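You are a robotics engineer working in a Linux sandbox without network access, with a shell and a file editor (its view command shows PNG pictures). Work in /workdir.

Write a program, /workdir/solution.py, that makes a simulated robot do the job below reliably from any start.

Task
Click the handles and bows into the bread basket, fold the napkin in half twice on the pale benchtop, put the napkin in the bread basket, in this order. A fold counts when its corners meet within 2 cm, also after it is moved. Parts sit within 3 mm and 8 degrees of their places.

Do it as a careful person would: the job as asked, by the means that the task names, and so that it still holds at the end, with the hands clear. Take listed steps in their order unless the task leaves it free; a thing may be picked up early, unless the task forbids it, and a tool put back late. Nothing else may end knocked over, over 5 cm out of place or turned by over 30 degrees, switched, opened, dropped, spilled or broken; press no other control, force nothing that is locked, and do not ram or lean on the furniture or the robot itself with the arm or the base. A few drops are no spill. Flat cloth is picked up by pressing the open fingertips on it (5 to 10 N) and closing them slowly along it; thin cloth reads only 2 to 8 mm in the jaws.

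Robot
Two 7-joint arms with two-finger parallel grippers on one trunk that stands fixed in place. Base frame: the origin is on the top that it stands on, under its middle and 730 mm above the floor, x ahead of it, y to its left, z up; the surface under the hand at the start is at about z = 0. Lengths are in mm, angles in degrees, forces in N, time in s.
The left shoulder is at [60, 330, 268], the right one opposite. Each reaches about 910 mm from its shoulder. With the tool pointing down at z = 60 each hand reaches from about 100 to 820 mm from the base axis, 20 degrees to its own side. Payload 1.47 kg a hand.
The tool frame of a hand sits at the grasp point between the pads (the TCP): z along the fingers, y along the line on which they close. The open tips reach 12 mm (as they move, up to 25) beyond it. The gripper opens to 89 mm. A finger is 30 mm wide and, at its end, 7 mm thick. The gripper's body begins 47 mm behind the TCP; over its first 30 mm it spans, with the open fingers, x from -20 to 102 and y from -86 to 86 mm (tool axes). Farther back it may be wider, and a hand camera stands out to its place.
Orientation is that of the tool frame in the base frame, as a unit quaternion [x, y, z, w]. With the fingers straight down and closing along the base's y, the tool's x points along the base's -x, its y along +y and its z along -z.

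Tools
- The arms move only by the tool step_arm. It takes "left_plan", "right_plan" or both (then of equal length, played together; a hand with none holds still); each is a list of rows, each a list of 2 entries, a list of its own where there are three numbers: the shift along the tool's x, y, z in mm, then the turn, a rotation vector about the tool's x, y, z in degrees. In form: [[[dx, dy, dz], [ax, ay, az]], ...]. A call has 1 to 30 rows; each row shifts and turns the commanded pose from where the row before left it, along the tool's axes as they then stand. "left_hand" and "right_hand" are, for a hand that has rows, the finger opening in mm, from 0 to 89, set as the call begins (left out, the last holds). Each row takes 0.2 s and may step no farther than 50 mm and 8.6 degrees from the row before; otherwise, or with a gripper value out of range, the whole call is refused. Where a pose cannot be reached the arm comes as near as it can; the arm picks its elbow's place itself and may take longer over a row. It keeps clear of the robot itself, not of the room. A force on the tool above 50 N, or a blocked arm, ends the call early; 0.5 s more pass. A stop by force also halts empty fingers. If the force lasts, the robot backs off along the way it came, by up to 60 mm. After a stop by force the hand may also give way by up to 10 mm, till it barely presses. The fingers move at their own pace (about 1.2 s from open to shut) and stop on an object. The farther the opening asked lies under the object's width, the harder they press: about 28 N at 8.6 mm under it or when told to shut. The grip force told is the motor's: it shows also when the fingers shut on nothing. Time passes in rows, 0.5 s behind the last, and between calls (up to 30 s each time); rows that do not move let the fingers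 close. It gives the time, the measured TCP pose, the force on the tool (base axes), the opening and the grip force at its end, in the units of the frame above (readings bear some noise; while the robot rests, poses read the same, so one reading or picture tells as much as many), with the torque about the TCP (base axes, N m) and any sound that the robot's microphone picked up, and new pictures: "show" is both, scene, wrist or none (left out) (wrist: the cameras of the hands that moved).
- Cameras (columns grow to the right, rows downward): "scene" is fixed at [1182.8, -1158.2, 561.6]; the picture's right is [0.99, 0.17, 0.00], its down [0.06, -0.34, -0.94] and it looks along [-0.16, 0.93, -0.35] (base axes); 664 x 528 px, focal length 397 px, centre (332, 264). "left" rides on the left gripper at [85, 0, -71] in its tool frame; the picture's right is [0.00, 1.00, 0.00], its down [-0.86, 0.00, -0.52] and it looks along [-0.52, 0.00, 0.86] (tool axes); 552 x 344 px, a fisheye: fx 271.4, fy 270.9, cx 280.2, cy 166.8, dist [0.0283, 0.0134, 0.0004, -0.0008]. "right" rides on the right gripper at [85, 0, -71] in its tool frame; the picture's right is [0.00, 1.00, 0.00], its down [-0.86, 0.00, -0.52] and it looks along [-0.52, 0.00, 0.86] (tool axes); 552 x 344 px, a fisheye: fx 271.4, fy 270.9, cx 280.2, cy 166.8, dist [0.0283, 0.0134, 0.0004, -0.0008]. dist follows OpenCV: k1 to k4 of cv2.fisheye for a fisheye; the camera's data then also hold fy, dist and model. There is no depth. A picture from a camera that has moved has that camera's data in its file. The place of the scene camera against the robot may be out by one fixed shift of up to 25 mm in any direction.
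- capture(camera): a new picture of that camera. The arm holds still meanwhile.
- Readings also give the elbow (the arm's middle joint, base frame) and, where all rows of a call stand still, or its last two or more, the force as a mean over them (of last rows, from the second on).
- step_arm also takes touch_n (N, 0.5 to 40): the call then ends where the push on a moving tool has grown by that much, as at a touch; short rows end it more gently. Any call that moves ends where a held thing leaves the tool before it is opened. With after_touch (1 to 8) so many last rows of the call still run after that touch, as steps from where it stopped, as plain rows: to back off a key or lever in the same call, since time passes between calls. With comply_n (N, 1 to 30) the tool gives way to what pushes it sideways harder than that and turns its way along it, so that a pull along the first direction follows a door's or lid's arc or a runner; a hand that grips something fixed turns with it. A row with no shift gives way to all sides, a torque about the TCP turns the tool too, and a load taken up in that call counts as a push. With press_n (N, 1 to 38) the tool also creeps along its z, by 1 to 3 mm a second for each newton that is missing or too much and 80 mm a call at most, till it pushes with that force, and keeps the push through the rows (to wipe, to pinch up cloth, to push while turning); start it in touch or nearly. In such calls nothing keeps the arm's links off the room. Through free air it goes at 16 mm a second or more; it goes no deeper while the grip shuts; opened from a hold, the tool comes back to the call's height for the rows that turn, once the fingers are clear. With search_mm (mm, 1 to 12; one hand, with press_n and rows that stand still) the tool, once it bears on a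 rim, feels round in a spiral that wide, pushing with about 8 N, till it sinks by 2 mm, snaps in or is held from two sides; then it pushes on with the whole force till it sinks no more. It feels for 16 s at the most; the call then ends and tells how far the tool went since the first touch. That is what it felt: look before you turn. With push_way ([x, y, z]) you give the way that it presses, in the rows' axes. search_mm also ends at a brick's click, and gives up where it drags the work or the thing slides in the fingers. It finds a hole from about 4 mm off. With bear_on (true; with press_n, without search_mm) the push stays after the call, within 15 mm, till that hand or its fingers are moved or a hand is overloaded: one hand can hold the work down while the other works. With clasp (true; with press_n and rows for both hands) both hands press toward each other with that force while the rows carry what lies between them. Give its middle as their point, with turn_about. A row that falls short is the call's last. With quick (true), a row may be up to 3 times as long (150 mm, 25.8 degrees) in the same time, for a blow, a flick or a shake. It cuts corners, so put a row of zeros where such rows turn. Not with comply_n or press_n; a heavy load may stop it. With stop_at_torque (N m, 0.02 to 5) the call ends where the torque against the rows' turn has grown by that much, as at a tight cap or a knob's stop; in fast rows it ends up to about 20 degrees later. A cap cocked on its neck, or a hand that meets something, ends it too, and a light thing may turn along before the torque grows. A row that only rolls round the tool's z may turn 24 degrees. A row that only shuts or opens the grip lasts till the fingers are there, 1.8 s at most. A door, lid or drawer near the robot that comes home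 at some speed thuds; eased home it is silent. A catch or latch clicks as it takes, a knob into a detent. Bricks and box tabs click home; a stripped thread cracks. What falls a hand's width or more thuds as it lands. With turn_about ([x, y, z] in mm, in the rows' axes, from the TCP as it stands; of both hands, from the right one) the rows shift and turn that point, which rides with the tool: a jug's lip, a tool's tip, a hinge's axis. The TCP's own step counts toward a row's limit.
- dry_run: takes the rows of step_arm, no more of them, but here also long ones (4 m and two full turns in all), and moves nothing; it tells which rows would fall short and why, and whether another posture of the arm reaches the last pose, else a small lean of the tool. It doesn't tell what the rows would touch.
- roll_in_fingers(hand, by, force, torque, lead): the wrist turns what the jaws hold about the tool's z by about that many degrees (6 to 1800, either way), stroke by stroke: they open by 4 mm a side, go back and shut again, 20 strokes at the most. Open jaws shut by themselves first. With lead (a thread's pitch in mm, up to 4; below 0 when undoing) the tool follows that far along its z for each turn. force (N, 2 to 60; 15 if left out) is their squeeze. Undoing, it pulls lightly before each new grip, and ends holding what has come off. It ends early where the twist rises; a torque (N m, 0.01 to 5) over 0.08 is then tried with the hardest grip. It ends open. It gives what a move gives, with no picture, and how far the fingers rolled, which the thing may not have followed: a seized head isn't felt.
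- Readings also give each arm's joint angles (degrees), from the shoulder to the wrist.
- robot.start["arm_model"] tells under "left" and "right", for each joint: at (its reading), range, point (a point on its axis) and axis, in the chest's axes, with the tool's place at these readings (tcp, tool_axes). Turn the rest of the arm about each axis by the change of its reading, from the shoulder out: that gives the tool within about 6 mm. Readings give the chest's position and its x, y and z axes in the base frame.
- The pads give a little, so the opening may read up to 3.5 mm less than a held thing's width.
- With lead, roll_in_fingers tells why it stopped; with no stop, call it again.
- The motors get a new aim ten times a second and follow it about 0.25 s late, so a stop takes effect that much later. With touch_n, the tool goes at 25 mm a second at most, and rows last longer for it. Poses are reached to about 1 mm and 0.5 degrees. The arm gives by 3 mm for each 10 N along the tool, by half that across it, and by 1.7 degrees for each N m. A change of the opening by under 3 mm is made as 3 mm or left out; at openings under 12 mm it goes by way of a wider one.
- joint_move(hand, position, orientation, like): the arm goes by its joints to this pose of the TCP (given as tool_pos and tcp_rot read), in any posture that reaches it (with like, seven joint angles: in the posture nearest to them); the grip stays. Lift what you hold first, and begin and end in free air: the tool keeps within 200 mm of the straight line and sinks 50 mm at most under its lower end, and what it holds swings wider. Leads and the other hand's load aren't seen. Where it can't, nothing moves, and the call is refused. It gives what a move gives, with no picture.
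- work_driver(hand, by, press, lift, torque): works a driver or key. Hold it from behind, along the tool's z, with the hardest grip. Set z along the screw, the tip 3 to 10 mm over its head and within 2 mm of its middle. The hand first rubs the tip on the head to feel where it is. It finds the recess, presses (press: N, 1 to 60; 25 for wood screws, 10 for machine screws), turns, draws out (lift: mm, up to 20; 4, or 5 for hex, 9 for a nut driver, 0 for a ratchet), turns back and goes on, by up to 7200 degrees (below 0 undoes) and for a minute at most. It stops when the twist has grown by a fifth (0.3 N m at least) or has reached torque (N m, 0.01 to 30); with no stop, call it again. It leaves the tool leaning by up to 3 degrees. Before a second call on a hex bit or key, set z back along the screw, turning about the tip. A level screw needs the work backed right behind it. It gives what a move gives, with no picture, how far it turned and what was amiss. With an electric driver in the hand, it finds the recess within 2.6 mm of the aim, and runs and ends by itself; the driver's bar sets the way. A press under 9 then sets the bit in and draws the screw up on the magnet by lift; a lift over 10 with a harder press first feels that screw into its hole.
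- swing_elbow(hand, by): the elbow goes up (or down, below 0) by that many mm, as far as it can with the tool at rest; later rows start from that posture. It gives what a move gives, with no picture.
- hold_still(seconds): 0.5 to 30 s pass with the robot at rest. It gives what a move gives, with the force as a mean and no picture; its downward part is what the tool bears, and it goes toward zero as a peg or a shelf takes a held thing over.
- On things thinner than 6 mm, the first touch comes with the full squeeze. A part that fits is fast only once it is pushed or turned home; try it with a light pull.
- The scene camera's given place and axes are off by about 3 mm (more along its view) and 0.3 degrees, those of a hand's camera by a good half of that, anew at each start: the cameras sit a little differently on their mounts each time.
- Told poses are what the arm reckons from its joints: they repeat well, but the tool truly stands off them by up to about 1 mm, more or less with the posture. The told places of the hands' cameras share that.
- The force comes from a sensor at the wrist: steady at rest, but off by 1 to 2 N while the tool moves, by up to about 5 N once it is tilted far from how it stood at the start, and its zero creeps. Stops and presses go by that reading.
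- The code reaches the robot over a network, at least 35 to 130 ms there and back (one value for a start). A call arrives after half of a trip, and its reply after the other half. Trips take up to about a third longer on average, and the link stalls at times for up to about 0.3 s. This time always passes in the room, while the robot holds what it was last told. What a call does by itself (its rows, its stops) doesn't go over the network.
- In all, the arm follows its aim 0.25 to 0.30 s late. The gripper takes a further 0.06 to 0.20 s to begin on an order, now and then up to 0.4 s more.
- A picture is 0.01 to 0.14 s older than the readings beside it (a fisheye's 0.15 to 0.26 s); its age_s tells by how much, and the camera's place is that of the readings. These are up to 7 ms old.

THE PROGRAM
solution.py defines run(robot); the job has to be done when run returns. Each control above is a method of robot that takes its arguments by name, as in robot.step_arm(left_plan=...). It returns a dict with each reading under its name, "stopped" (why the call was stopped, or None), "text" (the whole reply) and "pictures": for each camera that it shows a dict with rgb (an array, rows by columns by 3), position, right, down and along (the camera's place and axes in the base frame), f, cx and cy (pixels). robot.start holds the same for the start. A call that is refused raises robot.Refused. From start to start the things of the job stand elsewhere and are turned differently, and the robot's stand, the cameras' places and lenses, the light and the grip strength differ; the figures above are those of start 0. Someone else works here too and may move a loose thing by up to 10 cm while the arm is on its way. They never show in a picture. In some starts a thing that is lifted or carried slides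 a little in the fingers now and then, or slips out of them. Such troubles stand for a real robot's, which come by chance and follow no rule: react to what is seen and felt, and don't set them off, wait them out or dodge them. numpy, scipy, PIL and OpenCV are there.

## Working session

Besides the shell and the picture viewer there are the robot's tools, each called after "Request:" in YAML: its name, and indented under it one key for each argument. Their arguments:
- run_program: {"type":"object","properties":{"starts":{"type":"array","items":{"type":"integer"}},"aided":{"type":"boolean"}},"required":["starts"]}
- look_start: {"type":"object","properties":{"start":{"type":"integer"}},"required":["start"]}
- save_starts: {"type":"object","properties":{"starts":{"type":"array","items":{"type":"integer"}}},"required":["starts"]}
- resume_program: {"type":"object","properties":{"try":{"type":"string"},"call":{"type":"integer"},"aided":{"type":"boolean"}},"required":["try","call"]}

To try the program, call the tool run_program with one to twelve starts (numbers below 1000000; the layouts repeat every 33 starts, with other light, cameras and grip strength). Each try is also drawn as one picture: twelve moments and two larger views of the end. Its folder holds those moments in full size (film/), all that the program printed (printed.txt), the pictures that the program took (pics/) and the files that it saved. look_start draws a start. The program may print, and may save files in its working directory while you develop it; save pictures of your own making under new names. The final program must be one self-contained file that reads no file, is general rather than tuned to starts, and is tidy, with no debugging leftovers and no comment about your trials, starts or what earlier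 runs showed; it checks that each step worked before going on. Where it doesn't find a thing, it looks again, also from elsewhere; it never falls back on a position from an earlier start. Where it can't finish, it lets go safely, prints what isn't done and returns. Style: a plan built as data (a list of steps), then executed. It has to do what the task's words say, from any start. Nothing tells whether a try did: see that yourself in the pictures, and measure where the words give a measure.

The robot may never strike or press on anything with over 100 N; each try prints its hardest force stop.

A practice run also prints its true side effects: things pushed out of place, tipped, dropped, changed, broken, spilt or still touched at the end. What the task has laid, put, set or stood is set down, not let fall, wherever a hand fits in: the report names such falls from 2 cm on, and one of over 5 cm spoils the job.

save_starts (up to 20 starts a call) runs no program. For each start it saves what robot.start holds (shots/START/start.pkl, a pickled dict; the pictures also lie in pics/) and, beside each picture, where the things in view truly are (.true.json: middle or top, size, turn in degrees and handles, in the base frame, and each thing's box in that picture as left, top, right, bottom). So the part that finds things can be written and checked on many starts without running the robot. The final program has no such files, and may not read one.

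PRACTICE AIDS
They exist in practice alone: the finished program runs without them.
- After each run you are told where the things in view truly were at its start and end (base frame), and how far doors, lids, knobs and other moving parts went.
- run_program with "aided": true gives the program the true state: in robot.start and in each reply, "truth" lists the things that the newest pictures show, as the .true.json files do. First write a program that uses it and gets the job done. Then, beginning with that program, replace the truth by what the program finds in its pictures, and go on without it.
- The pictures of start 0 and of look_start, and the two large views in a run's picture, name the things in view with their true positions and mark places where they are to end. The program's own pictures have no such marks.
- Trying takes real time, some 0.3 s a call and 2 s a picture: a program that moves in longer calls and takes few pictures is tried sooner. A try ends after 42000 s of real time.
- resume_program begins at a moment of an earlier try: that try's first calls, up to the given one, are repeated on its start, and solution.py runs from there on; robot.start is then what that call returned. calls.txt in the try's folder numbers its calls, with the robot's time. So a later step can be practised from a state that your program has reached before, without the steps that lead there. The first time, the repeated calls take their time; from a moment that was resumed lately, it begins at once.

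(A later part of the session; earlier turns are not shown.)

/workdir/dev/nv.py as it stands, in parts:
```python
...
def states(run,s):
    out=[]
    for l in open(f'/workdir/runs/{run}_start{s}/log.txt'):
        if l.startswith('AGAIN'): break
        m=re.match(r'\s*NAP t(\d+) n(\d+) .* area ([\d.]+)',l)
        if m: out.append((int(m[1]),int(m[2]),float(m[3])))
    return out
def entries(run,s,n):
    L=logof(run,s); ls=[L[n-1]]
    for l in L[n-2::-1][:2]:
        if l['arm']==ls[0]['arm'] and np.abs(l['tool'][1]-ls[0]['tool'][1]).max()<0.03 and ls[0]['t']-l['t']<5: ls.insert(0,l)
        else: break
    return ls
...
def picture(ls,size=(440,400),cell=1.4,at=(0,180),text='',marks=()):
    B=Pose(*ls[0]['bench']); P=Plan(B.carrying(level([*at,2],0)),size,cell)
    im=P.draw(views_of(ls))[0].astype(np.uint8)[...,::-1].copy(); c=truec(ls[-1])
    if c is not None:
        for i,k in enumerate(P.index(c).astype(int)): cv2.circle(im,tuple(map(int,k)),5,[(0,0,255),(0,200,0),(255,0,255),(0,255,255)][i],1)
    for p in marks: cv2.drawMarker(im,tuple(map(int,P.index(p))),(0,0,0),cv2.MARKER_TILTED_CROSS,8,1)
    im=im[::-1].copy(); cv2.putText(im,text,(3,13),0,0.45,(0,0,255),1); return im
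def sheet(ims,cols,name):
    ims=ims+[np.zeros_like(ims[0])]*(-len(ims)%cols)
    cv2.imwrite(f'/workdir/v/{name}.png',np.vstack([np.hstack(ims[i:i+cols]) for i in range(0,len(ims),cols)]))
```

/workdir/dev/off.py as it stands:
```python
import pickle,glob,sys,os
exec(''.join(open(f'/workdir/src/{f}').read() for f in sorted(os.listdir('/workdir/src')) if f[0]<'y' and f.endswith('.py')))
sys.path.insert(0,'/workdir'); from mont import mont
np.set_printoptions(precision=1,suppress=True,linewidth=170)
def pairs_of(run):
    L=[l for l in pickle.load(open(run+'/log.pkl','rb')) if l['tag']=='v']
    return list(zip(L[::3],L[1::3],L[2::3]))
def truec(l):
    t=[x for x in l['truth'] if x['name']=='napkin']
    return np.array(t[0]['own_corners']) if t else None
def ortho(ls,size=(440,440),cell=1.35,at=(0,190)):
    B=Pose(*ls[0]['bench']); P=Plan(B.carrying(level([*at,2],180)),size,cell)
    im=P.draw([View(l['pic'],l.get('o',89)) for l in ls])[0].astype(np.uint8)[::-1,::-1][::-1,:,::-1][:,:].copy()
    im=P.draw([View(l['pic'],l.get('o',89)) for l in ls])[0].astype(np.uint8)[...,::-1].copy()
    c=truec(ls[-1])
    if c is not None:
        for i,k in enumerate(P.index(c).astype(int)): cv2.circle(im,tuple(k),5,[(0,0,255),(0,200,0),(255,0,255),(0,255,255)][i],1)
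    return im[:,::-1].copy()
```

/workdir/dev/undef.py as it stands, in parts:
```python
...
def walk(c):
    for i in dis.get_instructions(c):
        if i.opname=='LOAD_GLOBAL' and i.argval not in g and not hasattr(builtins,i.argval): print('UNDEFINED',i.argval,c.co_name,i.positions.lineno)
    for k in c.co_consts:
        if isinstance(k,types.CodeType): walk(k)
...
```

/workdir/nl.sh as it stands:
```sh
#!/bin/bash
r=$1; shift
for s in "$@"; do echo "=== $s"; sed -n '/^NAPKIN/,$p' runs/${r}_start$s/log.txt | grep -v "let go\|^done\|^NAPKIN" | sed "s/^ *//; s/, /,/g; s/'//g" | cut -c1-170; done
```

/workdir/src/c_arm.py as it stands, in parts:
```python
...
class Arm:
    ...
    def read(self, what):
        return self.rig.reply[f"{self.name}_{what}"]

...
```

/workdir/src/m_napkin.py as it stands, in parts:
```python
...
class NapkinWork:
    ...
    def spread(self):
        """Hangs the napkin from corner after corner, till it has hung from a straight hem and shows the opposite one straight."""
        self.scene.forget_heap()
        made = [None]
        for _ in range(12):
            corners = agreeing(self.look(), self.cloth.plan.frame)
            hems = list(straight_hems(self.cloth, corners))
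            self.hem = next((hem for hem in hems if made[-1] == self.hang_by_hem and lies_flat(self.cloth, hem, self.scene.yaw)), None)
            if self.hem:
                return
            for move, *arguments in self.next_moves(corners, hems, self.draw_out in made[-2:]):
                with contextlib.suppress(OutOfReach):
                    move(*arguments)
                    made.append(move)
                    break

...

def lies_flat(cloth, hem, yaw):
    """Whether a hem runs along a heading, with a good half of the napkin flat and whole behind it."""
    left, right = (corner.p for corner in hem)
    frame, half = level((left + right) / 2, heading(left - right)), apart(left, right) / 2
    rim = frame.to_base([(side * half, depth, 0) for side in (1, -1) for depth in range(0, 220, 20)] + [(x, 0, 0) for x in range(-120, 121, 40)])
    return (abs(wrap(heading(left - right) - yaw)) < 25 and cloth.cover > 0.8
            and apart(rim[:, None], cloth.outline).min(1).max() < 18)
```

```bash
cd /workdir; cat /tmp/r1.py; cat dev/replay.py
```

```text
exec(open('/workdir/dev/replay.py').read())
G,R=load(118,100,63); np=G['np']; Rig=G['Rig']; sw=Rig.swing
def swing(s,arm,pose,q):
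    if R.i>59: print(R.i,'swing',pose.p.round(),np.degrees(q).round(),[round(s.clearance(arm,x)) for x in np.linspace(arm.joints,q,12)],s.leeway(arm,q))
    return sw(s,arm,pose,q)
Rig.swing=swing; go(G,R)
# usage: G,robot=load(run,start[,current]); then patch G[...] and call go(G,robot)
import pickle,os,sys,tempfile,io,contextlib
class End(BaseException): pass
class Replay:
    class Refused(Exception): pass
    def __init__(s,start,calls,stop=10**9): s.start,s.calls,s.i,s.stop=start,calls,0,stop
    def __getattr__(s,name):
        def f(**a):
            if s.i>=min(len(s.calls),s.stop): raise End('end')
            n,b,r=s.calls[s.i]
            if n!=name: raise End(f'diverged at {s.i}: {name} for {n}')
            s.i+=1
            if isinstance(r,str): raise s.Refused(r)
            return r
        return f
def load(run,start,stop=10**9,src=None):
    d=f'/workdir/runs/{run}_start{start}'; G={}
    exec(compile(open(src or d+'/solution.py').read().replace('@logged\n',''),'sol','exec'),G)
    return G,Replay(*pickle.load(open(d+'/calls.pkl','rb')),stop)
def go(G,robot):
    try: G['run'](robot)
    except End as e: print(e)
```

```bash
cd /workdir && cat > /tmp/s1.py <<'E'
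exec(open('/workdir/dev/nv.py').read())
import sys
run=sys.argv[1]
for s in sys.argv[2:]:
    ims=[]
    for t,n,a in states(run,s):
        try: ims.append(picture(entries(run,s,n),text=f'{s} t{t} {a}'))
        except Exception as e: print(e)
    sheet(ims[:16],4,f'st{run}_{s}')
E
python3 /tmp/s1.py 118 146 121 136
```

```text
(no output)
```

View /workdir/v/st118_121.png

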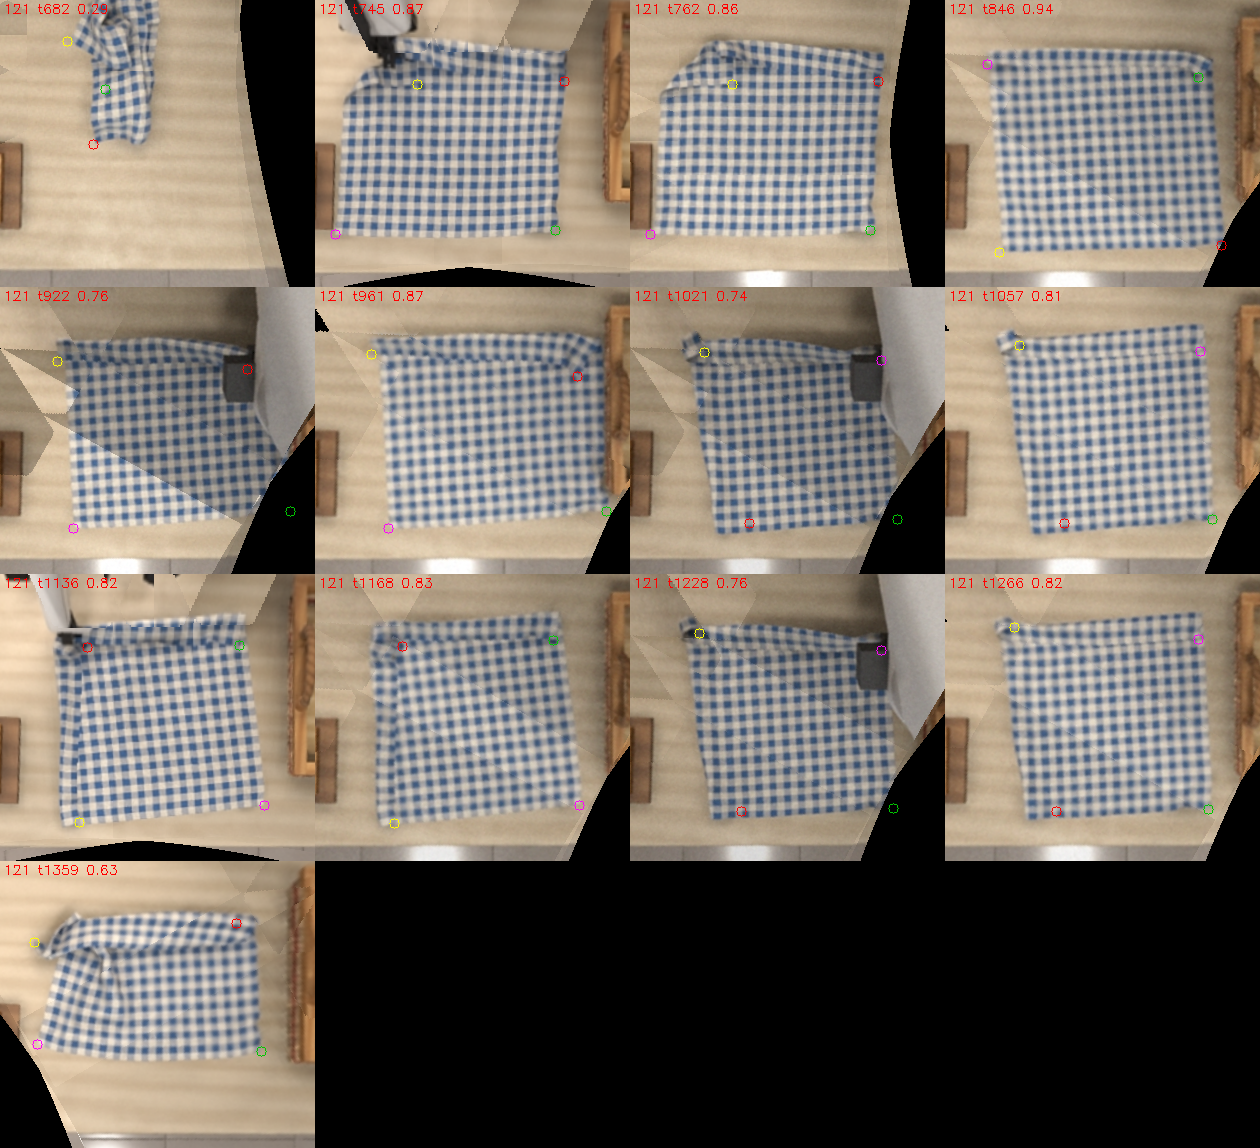

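View /workdir/v/st118_146.png

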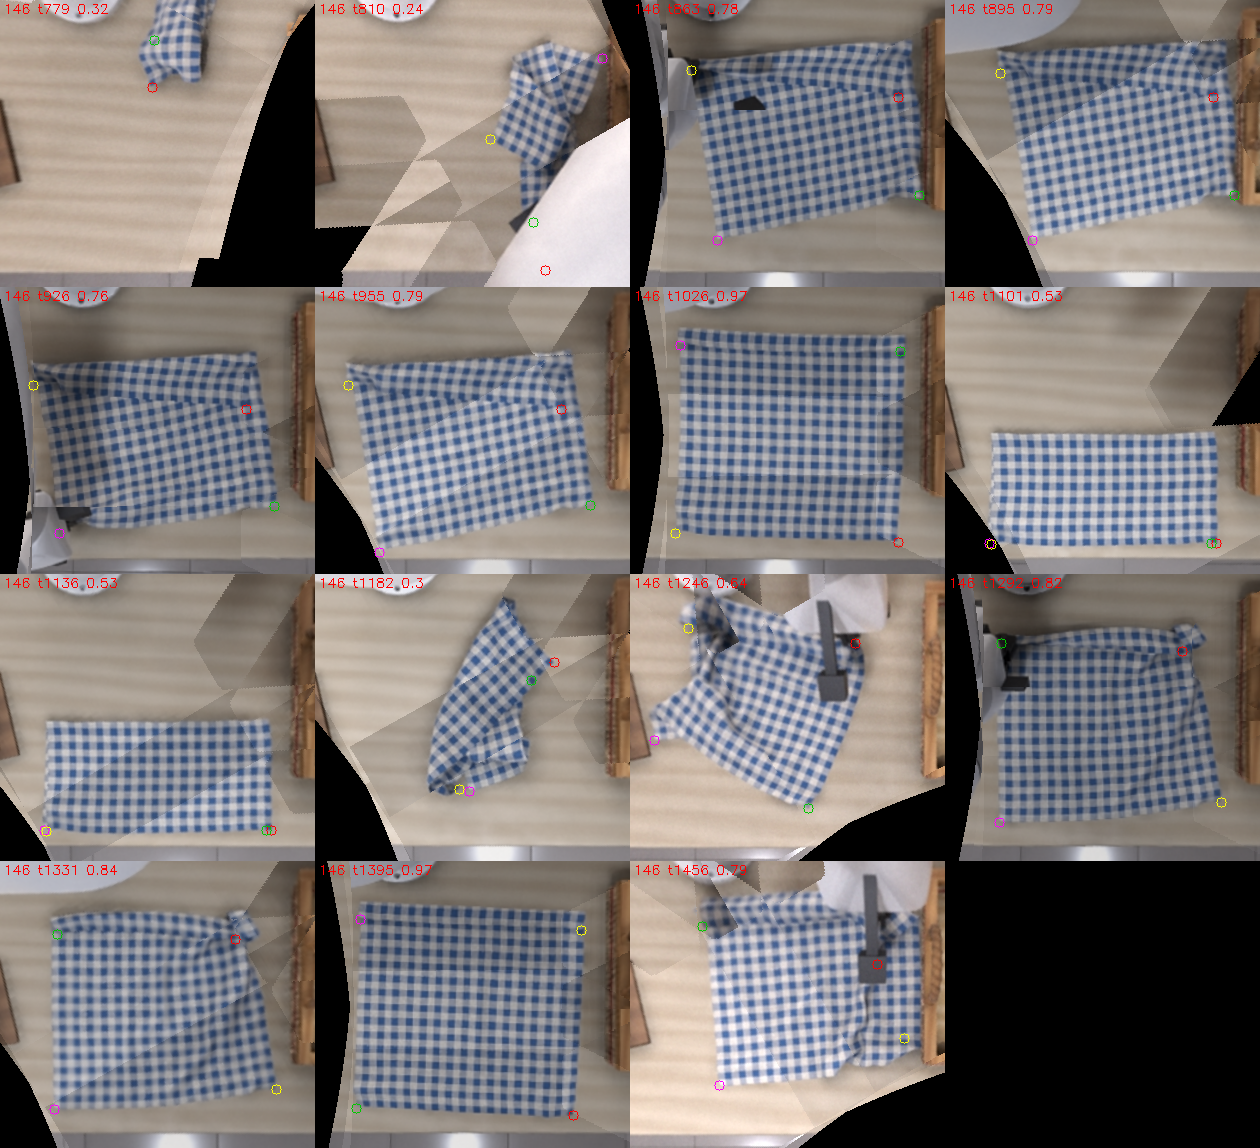

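```bash
cd /workdir && sed -i 's/lies_flat(self.cloth, hem/flat_behind(self.cloth, hem/; s/^def lies_flat(cloth, hem, yaw)/def flat_behind(cloth, hem, yaw)/' src/m_napkin.py && cat >> dev/undef.py <<'E'
import ast,glob,collections
names=collections.Counter()
def defs(body):
    for n in body:
        if isinstance(n,(ast.FunctionDef,ast.ClassDef)): yield n.name
        elif isinstance(n,ast.Assign):
            for t in n.targets:
                for x in ast.walk(t):
                    if isinstance(x,ast.Name): yield x.id
for f in sorted(glob.glob('/workdir/src/*.py')):
    t=ast.parse(open(f).read()); names.update(defs(t.body))
    for n in t.body:
        if isinstance(n,ast.ClassDef): names.update(n.name+'.'+x for x in defs(n.body))
for k,v in names.items():
    if v>1: print('DUPLICATE',k)
for f in glob.glob('/workdir/dev/*.py'):
    s=open(f).read()
    if s and s in src:
        for k in defs(ast.parse(s).body):
            if k in names and k!='run': print('SHADOWED',k,f)
E
./mk.sh dev/dbg.py dev/plog.py dev/plog2.py dev/ts.py dev/nlog.py dev/g6.py; cat dev/g6.py dev/dbg.py dev/ts.py; cat dev/ed.py; ./nl.sh 118 162 | tail -22; sed -n 1,102p src/d_view.py
```

```text
UNDEFINED N_ check 2459
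UNDEFINED N_ check 2459
checked
DUPLICATE BENCH_EDGES
DUPLICATE LOOP
SHADOWED Rig /workdir/dev/dbg.py
SHADOWED Rig /workdir/dev/plog.py
SHADOWED PartsWork /workdir/dev/plog2.py
SHADOWED PartsWork /workdir/dev/plog2.py
SHADOWED Rig /workdir/dev/plog2.py
SHADOWED Rig /workdir/dev/plog2.py
SHADOWED Rig /workdir/dev/plog2.py
@logged
def run(robot):
    global N_
    rig=Rig(robot); sc=Scene(rig); W=PartsWork(sc); N=N_=NapkinWork(sc); napkin_log(N); plan=make_plan(sc,W,N); LIMIT[0]=900
    try: execute(rig,plan[:6]); report(sc)
    except TimeoutError: print('PARTS TIMEOUT'); W.let_go()
    print('NAPKIN'); TAG[0]='v'; LIMIT[0]=rig.reply['t']+NAPTIME
    print('LEFT',[s.goal for s in execute(rig,plan[6:])])
NAPTIME=700
# ---- dev helpers
import pickle, time
np.set_printoptions(precision=1,suppress=True,linewidth=170)
def extra(l):
    return [x[:200] for x in l['text'].split('\n') if not x.startswith(('left_','right_','t:','chest')) and 'joints allow' not in x and 'stops so far' not in x]
def say(arm,tag=''):
    l=arm.rig.reply
    print(tag,arm.name[0],'t',l['t'],'p',arm.pose.p,'F',arm.force,'o',arm.opening,'g',arm.read('gripper_force'),extra(l) or '')
def true_bench(truth):
    t=[t for t in truth if t['name']=='pale benchtop'][0]
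    f=level(t['top'],t['yaw']); return level(f.to_base([0,-400,0]),t['yaw'])
def find(truth,name): return [t for t in truth if t['name']==name]
def true_basket(truth):
    t=[t for t in truth if t['name']=='bread basket' and 'centre' in t][0]
    return level(at_height(t['centre'],0),t['yaw'])
def nap(rig,cam='scene',tag='',quiet=False):
    for c in [cam,'scene','right','left']:
        T=rig.robot.capture(camera=c)['truth']; t=find(T,'napkin')
        if t: break
    t=t[0]; c=np.array(t['own_corners'])
    if not quiet: print('  NAP',tag,rig.bench.to_own(c).round().astype(int).tolist(),'open',t['lies_open'],'top',t['top_z'],'sides',norm(c-np.roll(c,-1,0)).round().astype(int).tolist())
    return c
def lookdown(rig,target,h=430,arms=None,alone=True):
    best=None
    for arm in arms or rig.arms:
        for y in range(0,360,30):
            R=pointing(y,-31); c=np.array([target[0],target[1],h])+way(y)*h*0.25
            P=Pose(c-R@[85,0,-71],R); s=arm.strain(P)
            if best is None or s<best[0]: best=(s,arm,P)
    rig.travel(best[1],best[2],alone=alone); return best[1]
MODEL={'left': {'at': [27.25, 6.54, 11.41, 88.71, -1.3, 84.89, -141.3], 'range': [[-175.0, 175.0], [-116.0, 118.0], [-175.0, 175.0], [-3.0, 181.0], [-175.0, 175.0], [-95.0, 178.0], [-175.0, 175.0]], 'point': [[60.0, 330.0, 0.0], [60.0, 330.0, 0.0], [89.7, 314.7, 291.1], [130.4, 282.1, 285.3], [403.1, 65.8, 331.9], [403.1, 65.8, 331.9], [462.4, 18.3, 234.9]], 'axis': [[0.0, 0.0, -1.0], [0.4579, 0.889, 0.0], [-0.1012, 0.0521, -0.9935], [0.6235, 0.7815, -0.0225], [-0.7773, 0.6227, 0.0892], [0.6252, 0.7804, 0.0], [0.0001, -0.0001, 1.0]], 'slides': [False, False, False, False, False, False, False], 'tcp': [462.4, 18.3, 85.1], 'tool_axes': [[-1.0, 0.0, 0.0001], [0.0, 1.0, 0.0001], [-0.0001, 0.0001, -1.0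]]}, 'right': {'at': [-62.59, -25.86, 42.03, 118.72, 17.11, 81.45, 153.72], 'range': [[-175.0, 175.0], [-116.0, 118.0], [-175.0, 175.0], [-3.0, 181.0], [-175.0, 175.0], [-95.0, 178.0], [-175.0, 175.0]], 'point': [[60.0, -330.0, 0.0], [60.0, -330.0, 0.0], [1.2, -216.5, 263.7], [48.5, -231.5, 280.7], [372.5, -365.2, 303.2], [372.5, -365.2, 303.2], [440.7, -398.8, 206.2]], 'axis': [[0.0, 0.0, 1.0], [0.8878, 0.4603, 0.0], [-0.2008, 0.3873, 0.8998], [0.3821, 0.8767, -0.2921], [0.8876, -0.4362, -0.1482], [0.4409, 0.8975, -0.0011], [0.0, -0.0012, -1.0]], 'slides': [False, False, False, False, False, False, False], 'tcp': [440.7, -399.0, 56.4], 'tool_axes': [[-1.0, -0.0021, 0.0], [-0.0021, 1.0, -0.0012], [0.0, -0.0012, -1.0]]}}
def resumed(robot,bench=None):
    robot.start.setdefault('arm_model',MODEL)
    if 'left_tool_pos' not in robot.start:
        r=robot.hold_still(seconds=0.5); r.pop('pictures',None); robot.start.update(r)
    rig=Rig(robot)
    T=sum([robot.capture(camera=c)['truth'] for c in ('scene','left','right')],[]) if bench is None else None
    rig.bench=true_bench(T) if bench is None else level(level(bench[:2]+[0],bench[2]).to_base([0,-400,0]),bench[2])
    return rig
LOG=[]
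def hook(rig):
    cap=rig.robot.capture
    def see(arm):
        r=cap(camera=arm.name); rig.truth=r.get('truth'); rig.pic=r['pictures'][arm.name]; return View(rig.pic)
    rig.see=see
def keep(rig,tag,**kw):
    LOG.append(dict(tag=tag,pic=rig.pic,truth=rig.truth,t=rig.reply['t'],bench=tuple(rig.bench),**kw)); pickle.dump(LOG,open('log.pkl','wb'))
def tc(rig,tag=None):
    t=find(rig.truth,'napkin')[0]; c=np.array(t['own_corners'])
    if tag: print('  NAP',tag,rig.bench.to_own(c).round().astype(int).tolist(),t['lies_open'],'top',t['top_z'],'sides',norm(c-np.roll(c,-1,0)).round().astype(int).tolist())
    return c
_call=Rig.call; QUIET=False
def _loud(self,control,**a):
    r=_call(self,control,**a)
    if r['stopped'] and not (a.get('touch_n') and 'as was asked' in str(r['stopped'])) and 'it sank and bears' not in str(r['stopped']) and not (QUIET and 'left the tool' in r['stopped']): print('   !!',control,r['t'],r['stopped'][:150])
    return r
Rig.call=_loud
def guarded(fn):
    def run(robot):
        try: fn(robot)
        except Exception as e:
            import traceback; print('EXC',repr(e)[:200],[(f.name,f.lineno) for f in traceback.extract_tb(e.__traceback__)[1:]])
    return run
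def cs(rig,tag,cam='left'):
    for c in (cam,'scene'):
        r=rig.robot.capture(camera=c); t=find(r['truth'],'napkin')
        if t: break
    c=rig.bench.to_own(np.array(t[0]['own_corners']))
    print(f'  {tag:8s}',str(c.round().astype(int).tolist()).replace(' ',''),'tips',[str(rig.bench.to_own(a.pose.to_base([0,0,25])).round().astype(int).tolist()).replace(' ','')+f'o{a.opening}' for a in rig.arms if not a.parked])
    return c
class TrueScene:
    def __init__(self,rig,T,handles=False):
        self.rig=rig; self.basket=true_basket(T) if any('centre' in t for t in find(T,'bread basket')) else rig.bench.carrying(level([310,215,0],0)); b=find(T,'handle board'); self.board=level(at_height(b[0]['centre'],0),b[0]['yaw']) if b else rig.bench.carrying(level([-320,160,0],0))
        self.napkin_at=np.array(find(T,'napkin')[0]['centre'],float) if find(T,'napkin') else rig.bench.to_base([0,330,0]); self.yaw=heading(rig.bench.R[:,0]); self.area=rig.bench
        k=self.basket
        self.boxes=[Box(self.board.lifted_to(11),(130,60,11))]+[Box(k.carrying(level(turn([0,0,a])@[117.5,0,23],a)),(7.5,125,23)) for a in(0,90,180,270)]
        self.boxes+=[Box(k.carrying(level([x,0,73],0)),(7,47,28)) for x in(-117.5,117.5)]+[Box(k.carrying(level([0,117.5,54],0)),(95,11,9))]
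        rig.boxes=self.boxes
    def forget_heap(self): pass
    def find_basket(self): pass
    def places(self,*f): return [at_height(p,0) for p in f]+list(self.rig.bench.to_base(LOOKOUTS))
    def basket_gap(self,p): return np.abs(self.basket.to_own(p)[...,:2]).max(-1)-125
def fullstart(robot):
    rig=Rig(robot); T=robot.start['truth']; rig.bench=true_bench(T); import sys; sys.stdout=open('log.txt','w',buffering=1)
    cap=robot.capture
    def see(arm):
        r=cap(camera=arm.name); rig.truth=r.get('truth'); rig.pic=r['pictures'][arm.name]; keep(rig,'v',o=arm.opening); return View(rig.pic,arm.opening)
    rig.see=see
    return rig,TrueScene(rig,T)
def which(rig,p):
    if not find(rig.truth,"napkin"): return "?"
    c=tc(rig); d=apart(c,p); return f'c{d.argmin()}:{d.min():.0f}'
def rescene(robot,bench=(559,36,135)):
    robot.start.setdefault('arm_model',MODEL); r=robot.hold_still(seconds=0.5); r.pop('pictures',None); robot.start.update(r)
    rig=Rig(robot); B=rig.bench=level([*bench[:2],0],bench[2]); k=B.to_base([310,215,23])
    T=[dict(name='bread basket',centre=k,yaw=bench[2])]; cap=robot.capture
    def see(arm):
        r=cap(camera=arm.name); rig.truth=r.get('truth'); rig.pic=r['pictures'][arm.name]; keep(rig,'v',o=arm.opening); return View(rig.pic,arm.opening)
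    rig.see=see
    return rig,TrueScene(rig,T)
def c4(rig,tag,cam='right'):
    for c in (cam,'scene'):
        r=rig.robot.capture(camera=c); t=find(r['truth'],'napkin')
        if t: break
    c=rig.bench.to_own(np.array(t[0]['own_corners'])); d=norm(c[:,None]-c)
    print(f'  {tag:8s}',str(c.round().astype(int).tolist()).replace(' ',''),'max %.0f'%d.max(),[a.opening for a in rig.arms if not a.parked])
    return c
def edit(f,*pairs):
    s=open(f).read()
    for a,b in pairs:
        assert a in s,a
        s=s.replace(a,b)
    open(f,'w').write(s)
hung span 286 [2.1,2.3] t1020
== hang_by_hem
NAP t1039 n120 [[162,27,1],[158,294,17],[-150,298,12],[-150,35,1]] d[268,413,312,308,403,263] area 0.97 rect [316,290]
seen [(c3:2,0.98),(c0:5,0.96),(c1:20,0.95),(c2:17,0.94)] [308,315]
pinch 32 [(l,c1:108,[144,187],2.1)]
pinch 32 [(r,c2:111,[-125,190],2.1)]
pair span 270 [0,-180] [2.1,2.1]
hanging t1082 n121 [[157,-24,-39],[150,-14,-35],[-159,-9,-32],[-150,-13,-32]] d[13,316,307,309,300,10]
landed t1086 n122 [[158,22,3],[154,27,1],[-158,22,1],[-155,22,2]] d[7,316,313,312,309,3]
NAP t1113 n128 [[158,22,3],[154,27,1],[-158,22,1],[-154,22,2]] d[7,316,312,312,308,4] area 0.54 rect [320,160]
pinch 40 [(l,c1:152,[3,30],14.0),(r,c1:207,[1,167],14.7)]
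pinch 44 [(l,c1:152,[3,30],3.2),(r,c1:207,[1,167],2.8)]
hanging t1153 n129 [[166,23,18],[163,42,7],[157,43,6],[160,33,19]] d[22,25,12,6,15,17]
landed t1158 n130 [[78,22,1],[88,39,3],[80,37,1],[61,24,1]] d[20,15,17,8,31,23]
NAP t1172 n132 [[79,22,1],[88,39,3],[81,37,1],[61,24,1]] d[19,15,18,8,31,24] area 0.28 rect [169,162]
NAP t1196 n136 [[79,22,1],[88,39,3],[81,37,1],[61,24,1]] d[19,15,18,8,31,24] area 0.28 rect [170,162]
pinch 58 [(r,c3:136,[-56,95],7.6)]
hanging t1224 n137 [[246,54,16],[267,57,2],[271,59,1],[308,78,47]] d[25,30,73,5,64,62]
landed t1229 n138 [[241,167,6],[262,151,8],[263,149,6],[281,153,6]] d[26,28,42,3,19,18]
NAP t1245 n142 [[241,168,6],[262,151,8],[263,149,6],[281,153,6]] d[27,29,43,3,19,18] area 0.29 rect [169,168]
LEFT []
cpu 95
# ---------------------------------------------------------------- pictures

CAMERA = Pose(np.array([85, 0, -71]), np.array([[0, -0.857, -0.515], [1, 0, 0], [0, -0.515, 0.857]]))      # in the tool frame


class View:
    """A hand camera's picture with its place."""

    def __init__(self, picture, opening, mount=level([0, 0, 0], 0)):
        self.rgb = picture["rgb"].astype(np.float32)
        self.eye = Pose(np.array(picture["position"], float),
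                        np.transpose([picture["right"], picture["down"], picture["along"]])).carrying(mount)
        self.focal = np.array([picture["f"], picture.get("fy", picture["f"])])
        self.centre = np.array([picture["cx"], picture["cy"]])
        self.dist = picture["dist"]
        self.tones = np.dstack([log_ratio(self.rgb, 1, 2), np.log(self.rgb.mean(-1) + 6)])      # warmth and brightness
        self.free = np.ones(self.rgb.shape[:2], np.float32)      # where the hand itself isn't in the way
        half, tip, tool = opening / 2, tip_depth(opening), self.eye.carrying(CAMERA.inverse())
        finger = [(x, y, z) for x in (-16, 16) for y, z in ((half, tip), (half + 8, tip), (half, -40), (half + 20, -25))]
        knuckle = [(x, y, z) for x in (-22, 22) for y, z in ((half, -28), (half + 20, -30), (0, -50), (52 + opening / 3, -58), (0, -70))]
        for part, side in itertools.product((finger, knuckle), (1, -1)):
            self.hide(tool.to_base(np.multiply(part, [1, side, 1])))

    def hide(self, points):
        """Leaves out the part of the picture that some points span."""
        hull = cv2.convexHull(self.pixels(points).astype(np.int32))
        cv2.polylines(cv2.fillPoly(self.free, [hull], 0), [hull], True, 0, 10)

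    def spread(self, angle):
        return 1 + sum(k * angle ** (2 * i + 2) for i, k in enumerate(self.dist))

    def pixels(self, points):
        own = self.eye.to_own(points)
        off = norm(own[..., :2]) + 1e-9
        angle = np.arctan2(off, own[..., 2])
        return self.centre + self.focal * own[..., :2] * (angle * self.spread(angle) / off)[..., None]

    def rays(self, pixels):
        flat = (np.asarray(pixels, float) - self.centre) / self.focal
        off = angle = norm(flat) + 1e-9
        for _ in range(6):
            angle = off / self.spread(angle)
        own = np.concatenate([flat * (np.sin(angle) / off)[..., None], np.cos(angle)[..., None]], -1)
        return own @ self.eye.R.T

    def on_level(self, pixels, z):
        rays = self.rays(pixels)
        return self.eye.p + rays * ((z - self.eye.p[2]) / np.minimum(rays[..., 2:], -1e-3))

    def sample(self, points, image=None):
        """The picture's values at a grid of points; zero outside it."""
        at = self.pixels(points).astype(np.float32)
        return cv2.remap(self.rgb if image is None else image, at[..., 0], at[..., 1], cv2.INTER_LINEAR)


class Plan:
    """A level grid of points, for redrawing views as seen from straight above."""

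    def __init__(self, frame, size, cell):
        self.frame, self.cell = frame, cell
        self.half = np.array(size) / 2
        x, y = np.meshgrid(*(np.arange(-h, h + cell / 2, cell) for h in self.half))
        self.points = frame.to_base(np.dstack([x, y, 0 * x]))

    def place(self, column_row):
        flat = np.asarray(column_row, float) * self.cell - self.half
        return self.frame.to_base(np.concatenate([flat, 0 * flat[..., :1]], -1))

    def index(self, points):
        return (self.frame.to_own(points)[..., :2] + self.half) / self.cell

    def disc(self, radius):
        size = 2 * round(radius / self.cell) + 1
        return cv2.getStructuringElement(cv2.MORPH_ELLIPSE, (size, size))

    def grow(self, mask, radius):
        change = cv2.dilate if radius > 0 else cv2.erode
        return change(mask.astype(np.uint8), self.disc(abs(radius))) > 0

    def draw(self, views):
        """Each point's colour from the view that is nearest to it, and where any view shows it."""
        rgb, best = np.zeros(self.points.shape, np.float32), np.full(self.points.shape[:2], np.inf)
        for view in views:
            far = np.where(view.sample(self.points, view.free) > 0.99, norm(self.points - view.eye.p), np.inf)
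            rgb[far < best] = view.sample(self.points)[far < best]
            best = np.minimum(best, far)
        return rgb, np.isfinite(best)


def log_ratio(rgb, over, under):
    return np.log((rgb[..., over] + 6) / (rgb[..., under] + 6))


def blur(image, sigma):
    return cv2.GaussianBlur(np.asarray(image, np.float32), (0, 0), sigma)


def largest(mask):
    labels, count = ndimage.label(mask)
    return labels == 1 + np.argmax(np.bincount(labels.ravel(), minlength=2)[1:]) if count else mask
```

```bash
cd /workdir && grep -n "BENCH_EDGES\|\bLOOP\b" src/*.py | cut -c1-200; cat src/h_scene.py
```

```text
src/f_things.py:12:BENCH_EDGES = outline(-615, 615, 0, BENCH_DEPTH, 0, 1, 0.3)
src/f_things.py:13:BENCH_EDGES = BENCH_EDGES[BENCH_EDGES[:, 1] < 450]
src/g_bow.py:4:LOOP = np.array([(5, 3.3), (10, 6.7), (15, 9), (19, 7.9), (21.2, 4), (21.7, 0)])
src/g_bow.py:5:LOOP = np.vstack([LOOP, LOOP[-2::-1] * [1, -1]])
src/g_bow.py:6:TWINE = np.array([np.c_[LOOP * [side * long, wide], [z] * len(LOOP)] for side in (1, -1)
src/h_scene.py:105:            bench, score = locate(views, BENCH_EDGES, level([450, 0, 0], 90), (1900, 1300), np.arange(-60, 61, 2))
# ---------------------------------------------------------------- the scene

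class Grip(NamedTuple):
    """A way to hold a part, in the part's frame."""
    point: tuple          # where the fingers take it
    turns: list           # that take x to a line on which they may close, with their costs
    most_roll: int        # how far the hand may be rolled about that line against the pegs
    width: float          # the jaws read up to a quarter less
    opening: float        # with which they come and go
    face: np.ndarray      # points round the grip on which a pad may bear
    holds: list           # where the point may lie on the pads: off their middle and back from their tips
    under: float = np.inf      # the height that the fingertips have to stay under


class Kind(NamedTuple):
    name: str
    grips: list           # the best first
    shape: np.ndarray     # points on its outside
    rests: dict           # the tilts at which it may be let go on the bench, with their costs
    pegs: list            # where they begin
    doubt: tuple          # how far they may be off when it is held: along the rim and across it

    @property
    def box(self):
        return Box(level((self.shape.max(0) + self.shape.min(0)) / 2, 0), np.ptp(self.shape, axis=0) / 2)


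FIRM = 4      # the cost of a grip that just bears setting a part in
STALK = np.outer((-4, -2, 0, 2, 4), UP)
BY_TOP = Grip((0, 0, 48.5), [(turn([angle, 0, 0]) @ turn([0, 0, 90]), abs(angle) / 10) for angle in (0, 20, -20)], 40,
              11, 34, np.zeros((1, 3)), [(0, 14)])
BY_FOOT = Grip((40, 0, 12), [(np.eye(3), 0)], 120, 14, 30, STALK, [(0, 6), (10.5, 3.7), (-10.5, 3.7), (0, 3)])
BY_ROPE = Grip((0, 0, 48.5), [(turn([0, 90, 0]), FIRM)], 180, 11, 40, np.zeros((1, 3)), [(0, 10), (0, 5), (0, 2)])
BY_SIDES = Grip((0, 0, 0), [(turn([0, 0, 90]), 0)], 40, 18, 50, STALK, [(0, 9)])
BY_LOOPS = Grip((0, 0, 0), [(np.eye(3), 0)], 180, BOW_LENGTH, 58, np.array([(0, y, z) for y in range(-9, 10, 2) for z in (-3, -1, 1, 3)]),
                list(itertools.product((0, 6, -6, 11, -11, 15, -15), (8, 6.5, 5, 3.5, 2, 0, -2))))
BY_STEM = Grip((0, 0, -8), [(turn([0, 0, angle]), FIRM) for angle in range(0, 180, 30)], 180, 12, 24, STALK,
               list(itertools.product((0, 12, -12), (8, 5, 2, 0))), under=-4.5)
HANDLE = Kind("handle", [BY_TOP, BY_FOOT, BY_ROPE], ARCH, {HANDLE_REST: 0}, [(-40, 0, 0), (40, 0, 0)], (6, 3.5))
TWINE_BOW = Kind("bow", [BY_LOOPS, BY_STEM], BOW, {66: 0, 78: 0, 90: 1, 100: 10, 180: 30}, [(0, 0, -12)], (3, 5))
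PEG_LENGTH = 11


class Seat:
    def __init__(self, name, kind, place):
        self.name, self.kind, self.place = name, kind, place      # place: of its part, in the basket's frame


SEATS = [Seat(f"{name} handle", HANDLE, level([x, 0, RIM_Z], 90)) for name, x in (("left", RIM), ("right", -RIM))] + [
    Seat(f"{name} bow", TWINE_BOW, level([x, RIM, RIM_Z + 12], 0)) for name, x in (("left", 70), ("middle", 0), ("right", -70))]
RACK = [level([x, 0, 22], 90) for x in (-60, -110)]      # the handles on the board
BOARD_BOXES = [Box(level([0, 0, 4], 0), (130, 60, 4)), Box(level([50, 0, 11], 0), (57, 47, 11)), Box(level([-85, 0, 11], 0), (37, 52, 11))]
BASKET_BOXES = [Box(level([0, 0, 0], 0), (125, 125, 4))] + [
    Box(level(RIM * way(yaw) + RIM_Z / 2 * UP, yaw), (7.5, 125, RIM_Z / 2)) for yaw in (0, 90, 180, 270)]
LOOKOUTS = [(u, depth, 0) for depth in (200, 450) for u in (-340, 340, 0)]      # from these all of the bench is seen
CLOSE_UP = ((-70, -25), (70, -25), (0, 45))                                       # the camera's shifts for a look in depth
SWEEP = ((-70, -55), (70, -55), (70, 55), (-70, 55))


class Scene:
    """Finds things and keeps where they were last seen."""

    def __init__(self, rig):
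        self.rig = rig
        self.board = self.basket = self.napkin_at = self.heap = None
        self.rack, self.racked = list(RACK), list(RACK)      # where on the board handles may stand, and where they do
        self.bows, self.filled = [], []                      # the loose bows, and the seats with a part

    @property
    def yaw(self):
        return heading(self.rig.bench.R[:, 0])

    @property
    def area(self):
        """The frame, on the bench's front edge, of the free part beside the basket."""
        bench = self.rig.bench
        basket, board = bench.to_own([self.basket.p, self.board.p])[:, 0]
        return bench.shifted((basket + 310 * np.sign(board - basket)) * bench.R[:, 0])

    def basket_gap(self, points):
        return np.abs(self.basket.to_own(points)[..., :2]).max(-1) - 125

    def mark(self, without=None):
        """Tells the rig what stands on the bench, but for the part at a pose."""
        groups = [(self.board, BOARD_BOXES), (self.basket, BASKET_BOXES)] + [(bow, [TWINE_BOW.box]) for bow in self.bows]
        groups += [(self.board.carrying(place), [HANDLE.box]) for place in self.racked]
        groups += [(self.basket.carrying(seat.place), [seat.kind.box]) for seat in self.filled]
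        self.rig.boxes = [Box(frame.carrying(box.pose), box.half) for frame, boxes in groups for box in boxes
                          if without is None or len(boxes) > 1 or norm(frame.p - without.p) > 10]
        self.rig.boxes += [self.heap] if self.heap else []

    def forget_heap(self):
        self.heap = None
        self.mark()

    def places(self, *first):
        """Where to look for a thing: at these places, then all over the bench."""
        return [at_height(p, 0) for p in first] + list(self.rig.bench.to_base(LOOKOUTS))

    def find_bench(self):
        """Finds the bench's front edge and its ends; if need be, the hands turn their cameras."""
        rig = self.rig
        views = [View(rig.robot.start["pictures"][arm.name], arm.opening) for arm in rig.arms]
        for lean in (-25, 50, 0):
            bench, score = locate(views, BENCH_EDGES, level([450, 0, 0], 90), (1900, 1300), np.arange(-60, 61, 2))
            if score > 0.1:
                rig.bench = bench
                return
            rig.glide_all({arm: [turned(arm.pose, [0, lean, 0])] for arm in rig.arms})
            views += [rig.see(arm) for arm in rig.arms]
        raise Setback("the bench's edge is not in view")

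    def survey(self):
        """Finds the bench and what is on it, and how the cameras sit on the hands."""
        self.find_bench()
        views, middle = [], self.rig.bench.carrying(level([0, 300, 0], 0))
        for row in np.reshape(self.places(), (2, -1, 3)):
            for place in row:
                with contextlib.suppress(Setback):
                    views += self.rig.look(place, 400)
            self.board, board = locate(views, BOARD_EDGES, middle, (1200, 640), np.arange(0, 360, 4))
            self.basket, basket = locate(views, BASKET_EDGES, middle, (1200, 640), np.arange(-45, 45, 3))
            if min(board, basket) > 0.35:
                break
        self.napkin_at = middle.p
        with contextlib.suppress(Setback):
            pose, size = Cloth(views, middle, (1200, 640), 2).rectangle(self.yaw)
            self.napkin_at, self.heap = pose.p, Box(pose, (*size / 2, 40))
        self.mark()
        self.find_board()
        views = self.find_basket()
        self.basket = max((turned(self.basket, [0, 0, yaw]) for yaw in (0, 90, 180, 270)),
                          key=lambda pose: sum(dark_spot(views, p)[1] for p in pose.to_base(HOLES)))
        self.mark()
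        for arm in sorted(self.rig.arms, key=lambda arm: arm.parked):
            views = []
            for yaw, distance in ((0, 240), (120, 330), (240, 280)):
                with contextlib.suppress(Setback):
                    views += self.rig.look(at_height(self.basket.p, RIM_Z), distance, arms=[arm], yaws=range(yaw, yaw + 90, 30))
            arm.mount = true_mount(views, self.basket)

    def check_found(self):
        if self.basket_gap(self.board.p) < 50:
            raise Setback("the basket and the board are not told apart")

    def find(self, name, edges, last, turns, distance, **how):
        """The pose of a thing and a view from right above it."""
        places = self.places(last.p)
        while places and len(places) < 12:
            place = places.pop(0)
            with contextlib.suppress(Setback):
                views = self.rig.look(place, distance, **how)
                pose, score = locate(views, edges, Pose(place, last.R), (700, 700), turns)
                if score > 0.35 and apart(pose.p, place) < 50:
                    return pose, views
                places[:0] = [pose.p] if score > 0.35 else []
            distance = 340
        raise Setback(f"the {name} is nowhere to be seen")

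    def find_board(self, **how):
        self.board, views = self.find("handle board", BOARD_EDGES, self.board, np.arange(0, 360, 4), 270, **how)
        self.mark()
        return views

    def find_basket(self, **how):
        self.basket, views = self.find("basket", BASKET_EDGES, self.basket, np.arange(-45, 45, 3), 330, shifts=((0, -40), (0, 60)), **how)
        self.mark()
        return views

    def find_seat(self, seat, arm, yaw):
        """Finds the basket and then, from close by, where exactly a seat's holes are."""
        self.find_basket(arms=[arm])
        holes = self.basket.to_base(seat.place.to_base(seat.kind.pegs))
        with contextlib.suppress(Setback):
            views = self.rig.look(holes.mean(0), 210, arms=[arm], yaws=yaw + np.array([0, -30, 30, -60, 60]))
            spots, depths = zip(*(dark_spot(views, p) for p in holes))
            if min(depths) > DARK:
                self.basket = self.basket.shifted(np.mean(spots - holes, 0))

    def find_racked(self, **how):
        """Finds the board; a handle stands in its rack where no hole is seen empty. Of holes out of view nothing new is known."""
        views = self.find_board(**how)
        depths = [max(dark_spot(views, p)[1] for p in self.board.carrying(place).to_base(HANDLE.pegs)) for place in self.rack]
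        self.racked = [place for place, depth in zip(self.rack, depths)
                       if depth < 0.4 and (depth > 0 or any(place is known for known in self.racked))]
        self.mark()

    def fallen_handle_near(self, place, distance, reach, least):
        views = self.rig.look(place, distance, SWEEP if distance > 250 else CLOSE_UP)
        for view, seat in itertools.product(views, self.filled):
            view.hide(self.basket.carrying(seat.place).to_base(seat.kind.shape))
        guesses = [locate([view], ARCH_EDGES, level(place, 0), (2 * reach, 2 * reach), np.arange(0, 360, 10))[0] for view in views]
        handle, score = max((handle_at(views, guess) for guess in guesses), key=lambda found: found[1])
        if score < least:
            raise Setback("no handle lies there")
        return handle

    def find_fallen_handle(self, *first):
        """It is plain to see on the bench and in the basket, but faint on the board's wood."""
        plain = [(place, 280, 0.4) for place in self.places(*first, self.board.p, self.basket.p)]
        for place, reach, least in plain + [(self.board.p, 140, 0.2)]:
            with contextlib.suppress(Setback):
                handle = self.fallen_handle_near(place, 310, reach, least)
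                return self.fallen_handle_near(at_height(handle.p, 0), 230, 80, least)
        raise Setback("the fallen handle is nowhere to be seen")

    def look_at_bows(self, place, distance):
        """Brings the loose bows round a place up to date; gives the bows, loose or not, that are close to it."""
        views = self.rig.look(place, distance, SWEEP if distance > 250 else CLOSE_UP)
        seen = [bow for bow in bows_in(views) if apart(bow.p, place) < 0.7 * distance]
        seated = [self.basket.to_base(seat.place.p) for seat in self.filled]
        self.bows = [bow for bow in self.bows if apart(bow.p, place) > 0.25 * distance and all(apart(bow.p, new.p) > 20 for new in seen)]
        self.bows += [bow for bow in seen if all(norm(bow.p - p) > 30 for p in seated)]
        self.mark()
        return [bow for bow in seen if apart(bow.p, place) < 60]

    def find_bows(self, *first):
        """Looks round till it knows of a loose bow."""
        for place in self.places(*first, self.board.to_base([60, 0, 0]), self.basket.p):
            if not self.bows:
                with contextlib.suppress(Setback):
                    self.look_at_bows(place, 320)
        if not self.bows:
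            raise Setback("no loose bow is to be seen")
```

```bash
cd /workdir && python3 /tmp/r1.py 2>&1 | tail -20; grep -c "finds no way" runs/118_*/log.txt
```

```text
done: find the things on the bench
  100 take top r l40 hold [-1,13] o 9.1  firm
61 swing [ 94. 175. 240.] [ 94.  -7.   0. 133. -52.  37. -93.] [40, 35, 17, 9, 14, -3, -23, -18, 8, 21, 21, 32] 32.25674640849144
61 swing [155. 177. 181.] [ 65.   4.  19. 125. -24.  40.  30.] [40, 41, 39, 30, 23, 17, 13, 12, 13, 18, 16, 1] 0.6270473375871006
62 swing [ 94. 175. 240.] [ 94.  -7.   0. 133. -52.  37. -93.] [0, -18, -30, -33, -25, -10, 9, 18, 15, 17, 23, 32] 32.25674640849144
   sw the right arm finds no way to [ 94. 175. 240.] [60.0, 4.0, 23.0, 125.0, -24.0, 40.0, 31.0]
   dabs 120 0  o 9.1 basket [0.9,0.2]y-0.4
setback (click in the left handle): the right arm can't get there
62 swing [342. -56. 233.] [ 65. -24. -13. 142. -26.  53. -38.] [0, 24, 48, 72, 96, 121, 144, 168, 190, 212, 233, 253] 252.95506593348466
63 swing [ 508. -421.  240.] [  66.  -13.  -73.  118.  -13.   66. -169.] [253, 284, 317, 353, 391, 430, 460, 460, 460, 460, 460, 460] 571.0107215208945
end
runs/118_start100/log.txt:1
runs/118_start105/log.txt:1
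runs/118_start107/log.txt:0
runs/118_start110/log.txt:1
runs/118_start111/log.txt:1
runs/118_start121/log.txt:0
runs/118_start127/log.txt:1
runs/118_start131/log.txt:4
runs/118_start136/log.txt:2
runs/118_start146/log.txt:1
runs/118_start150/log.txt:0
runs/118_start162/log.txt:0
```

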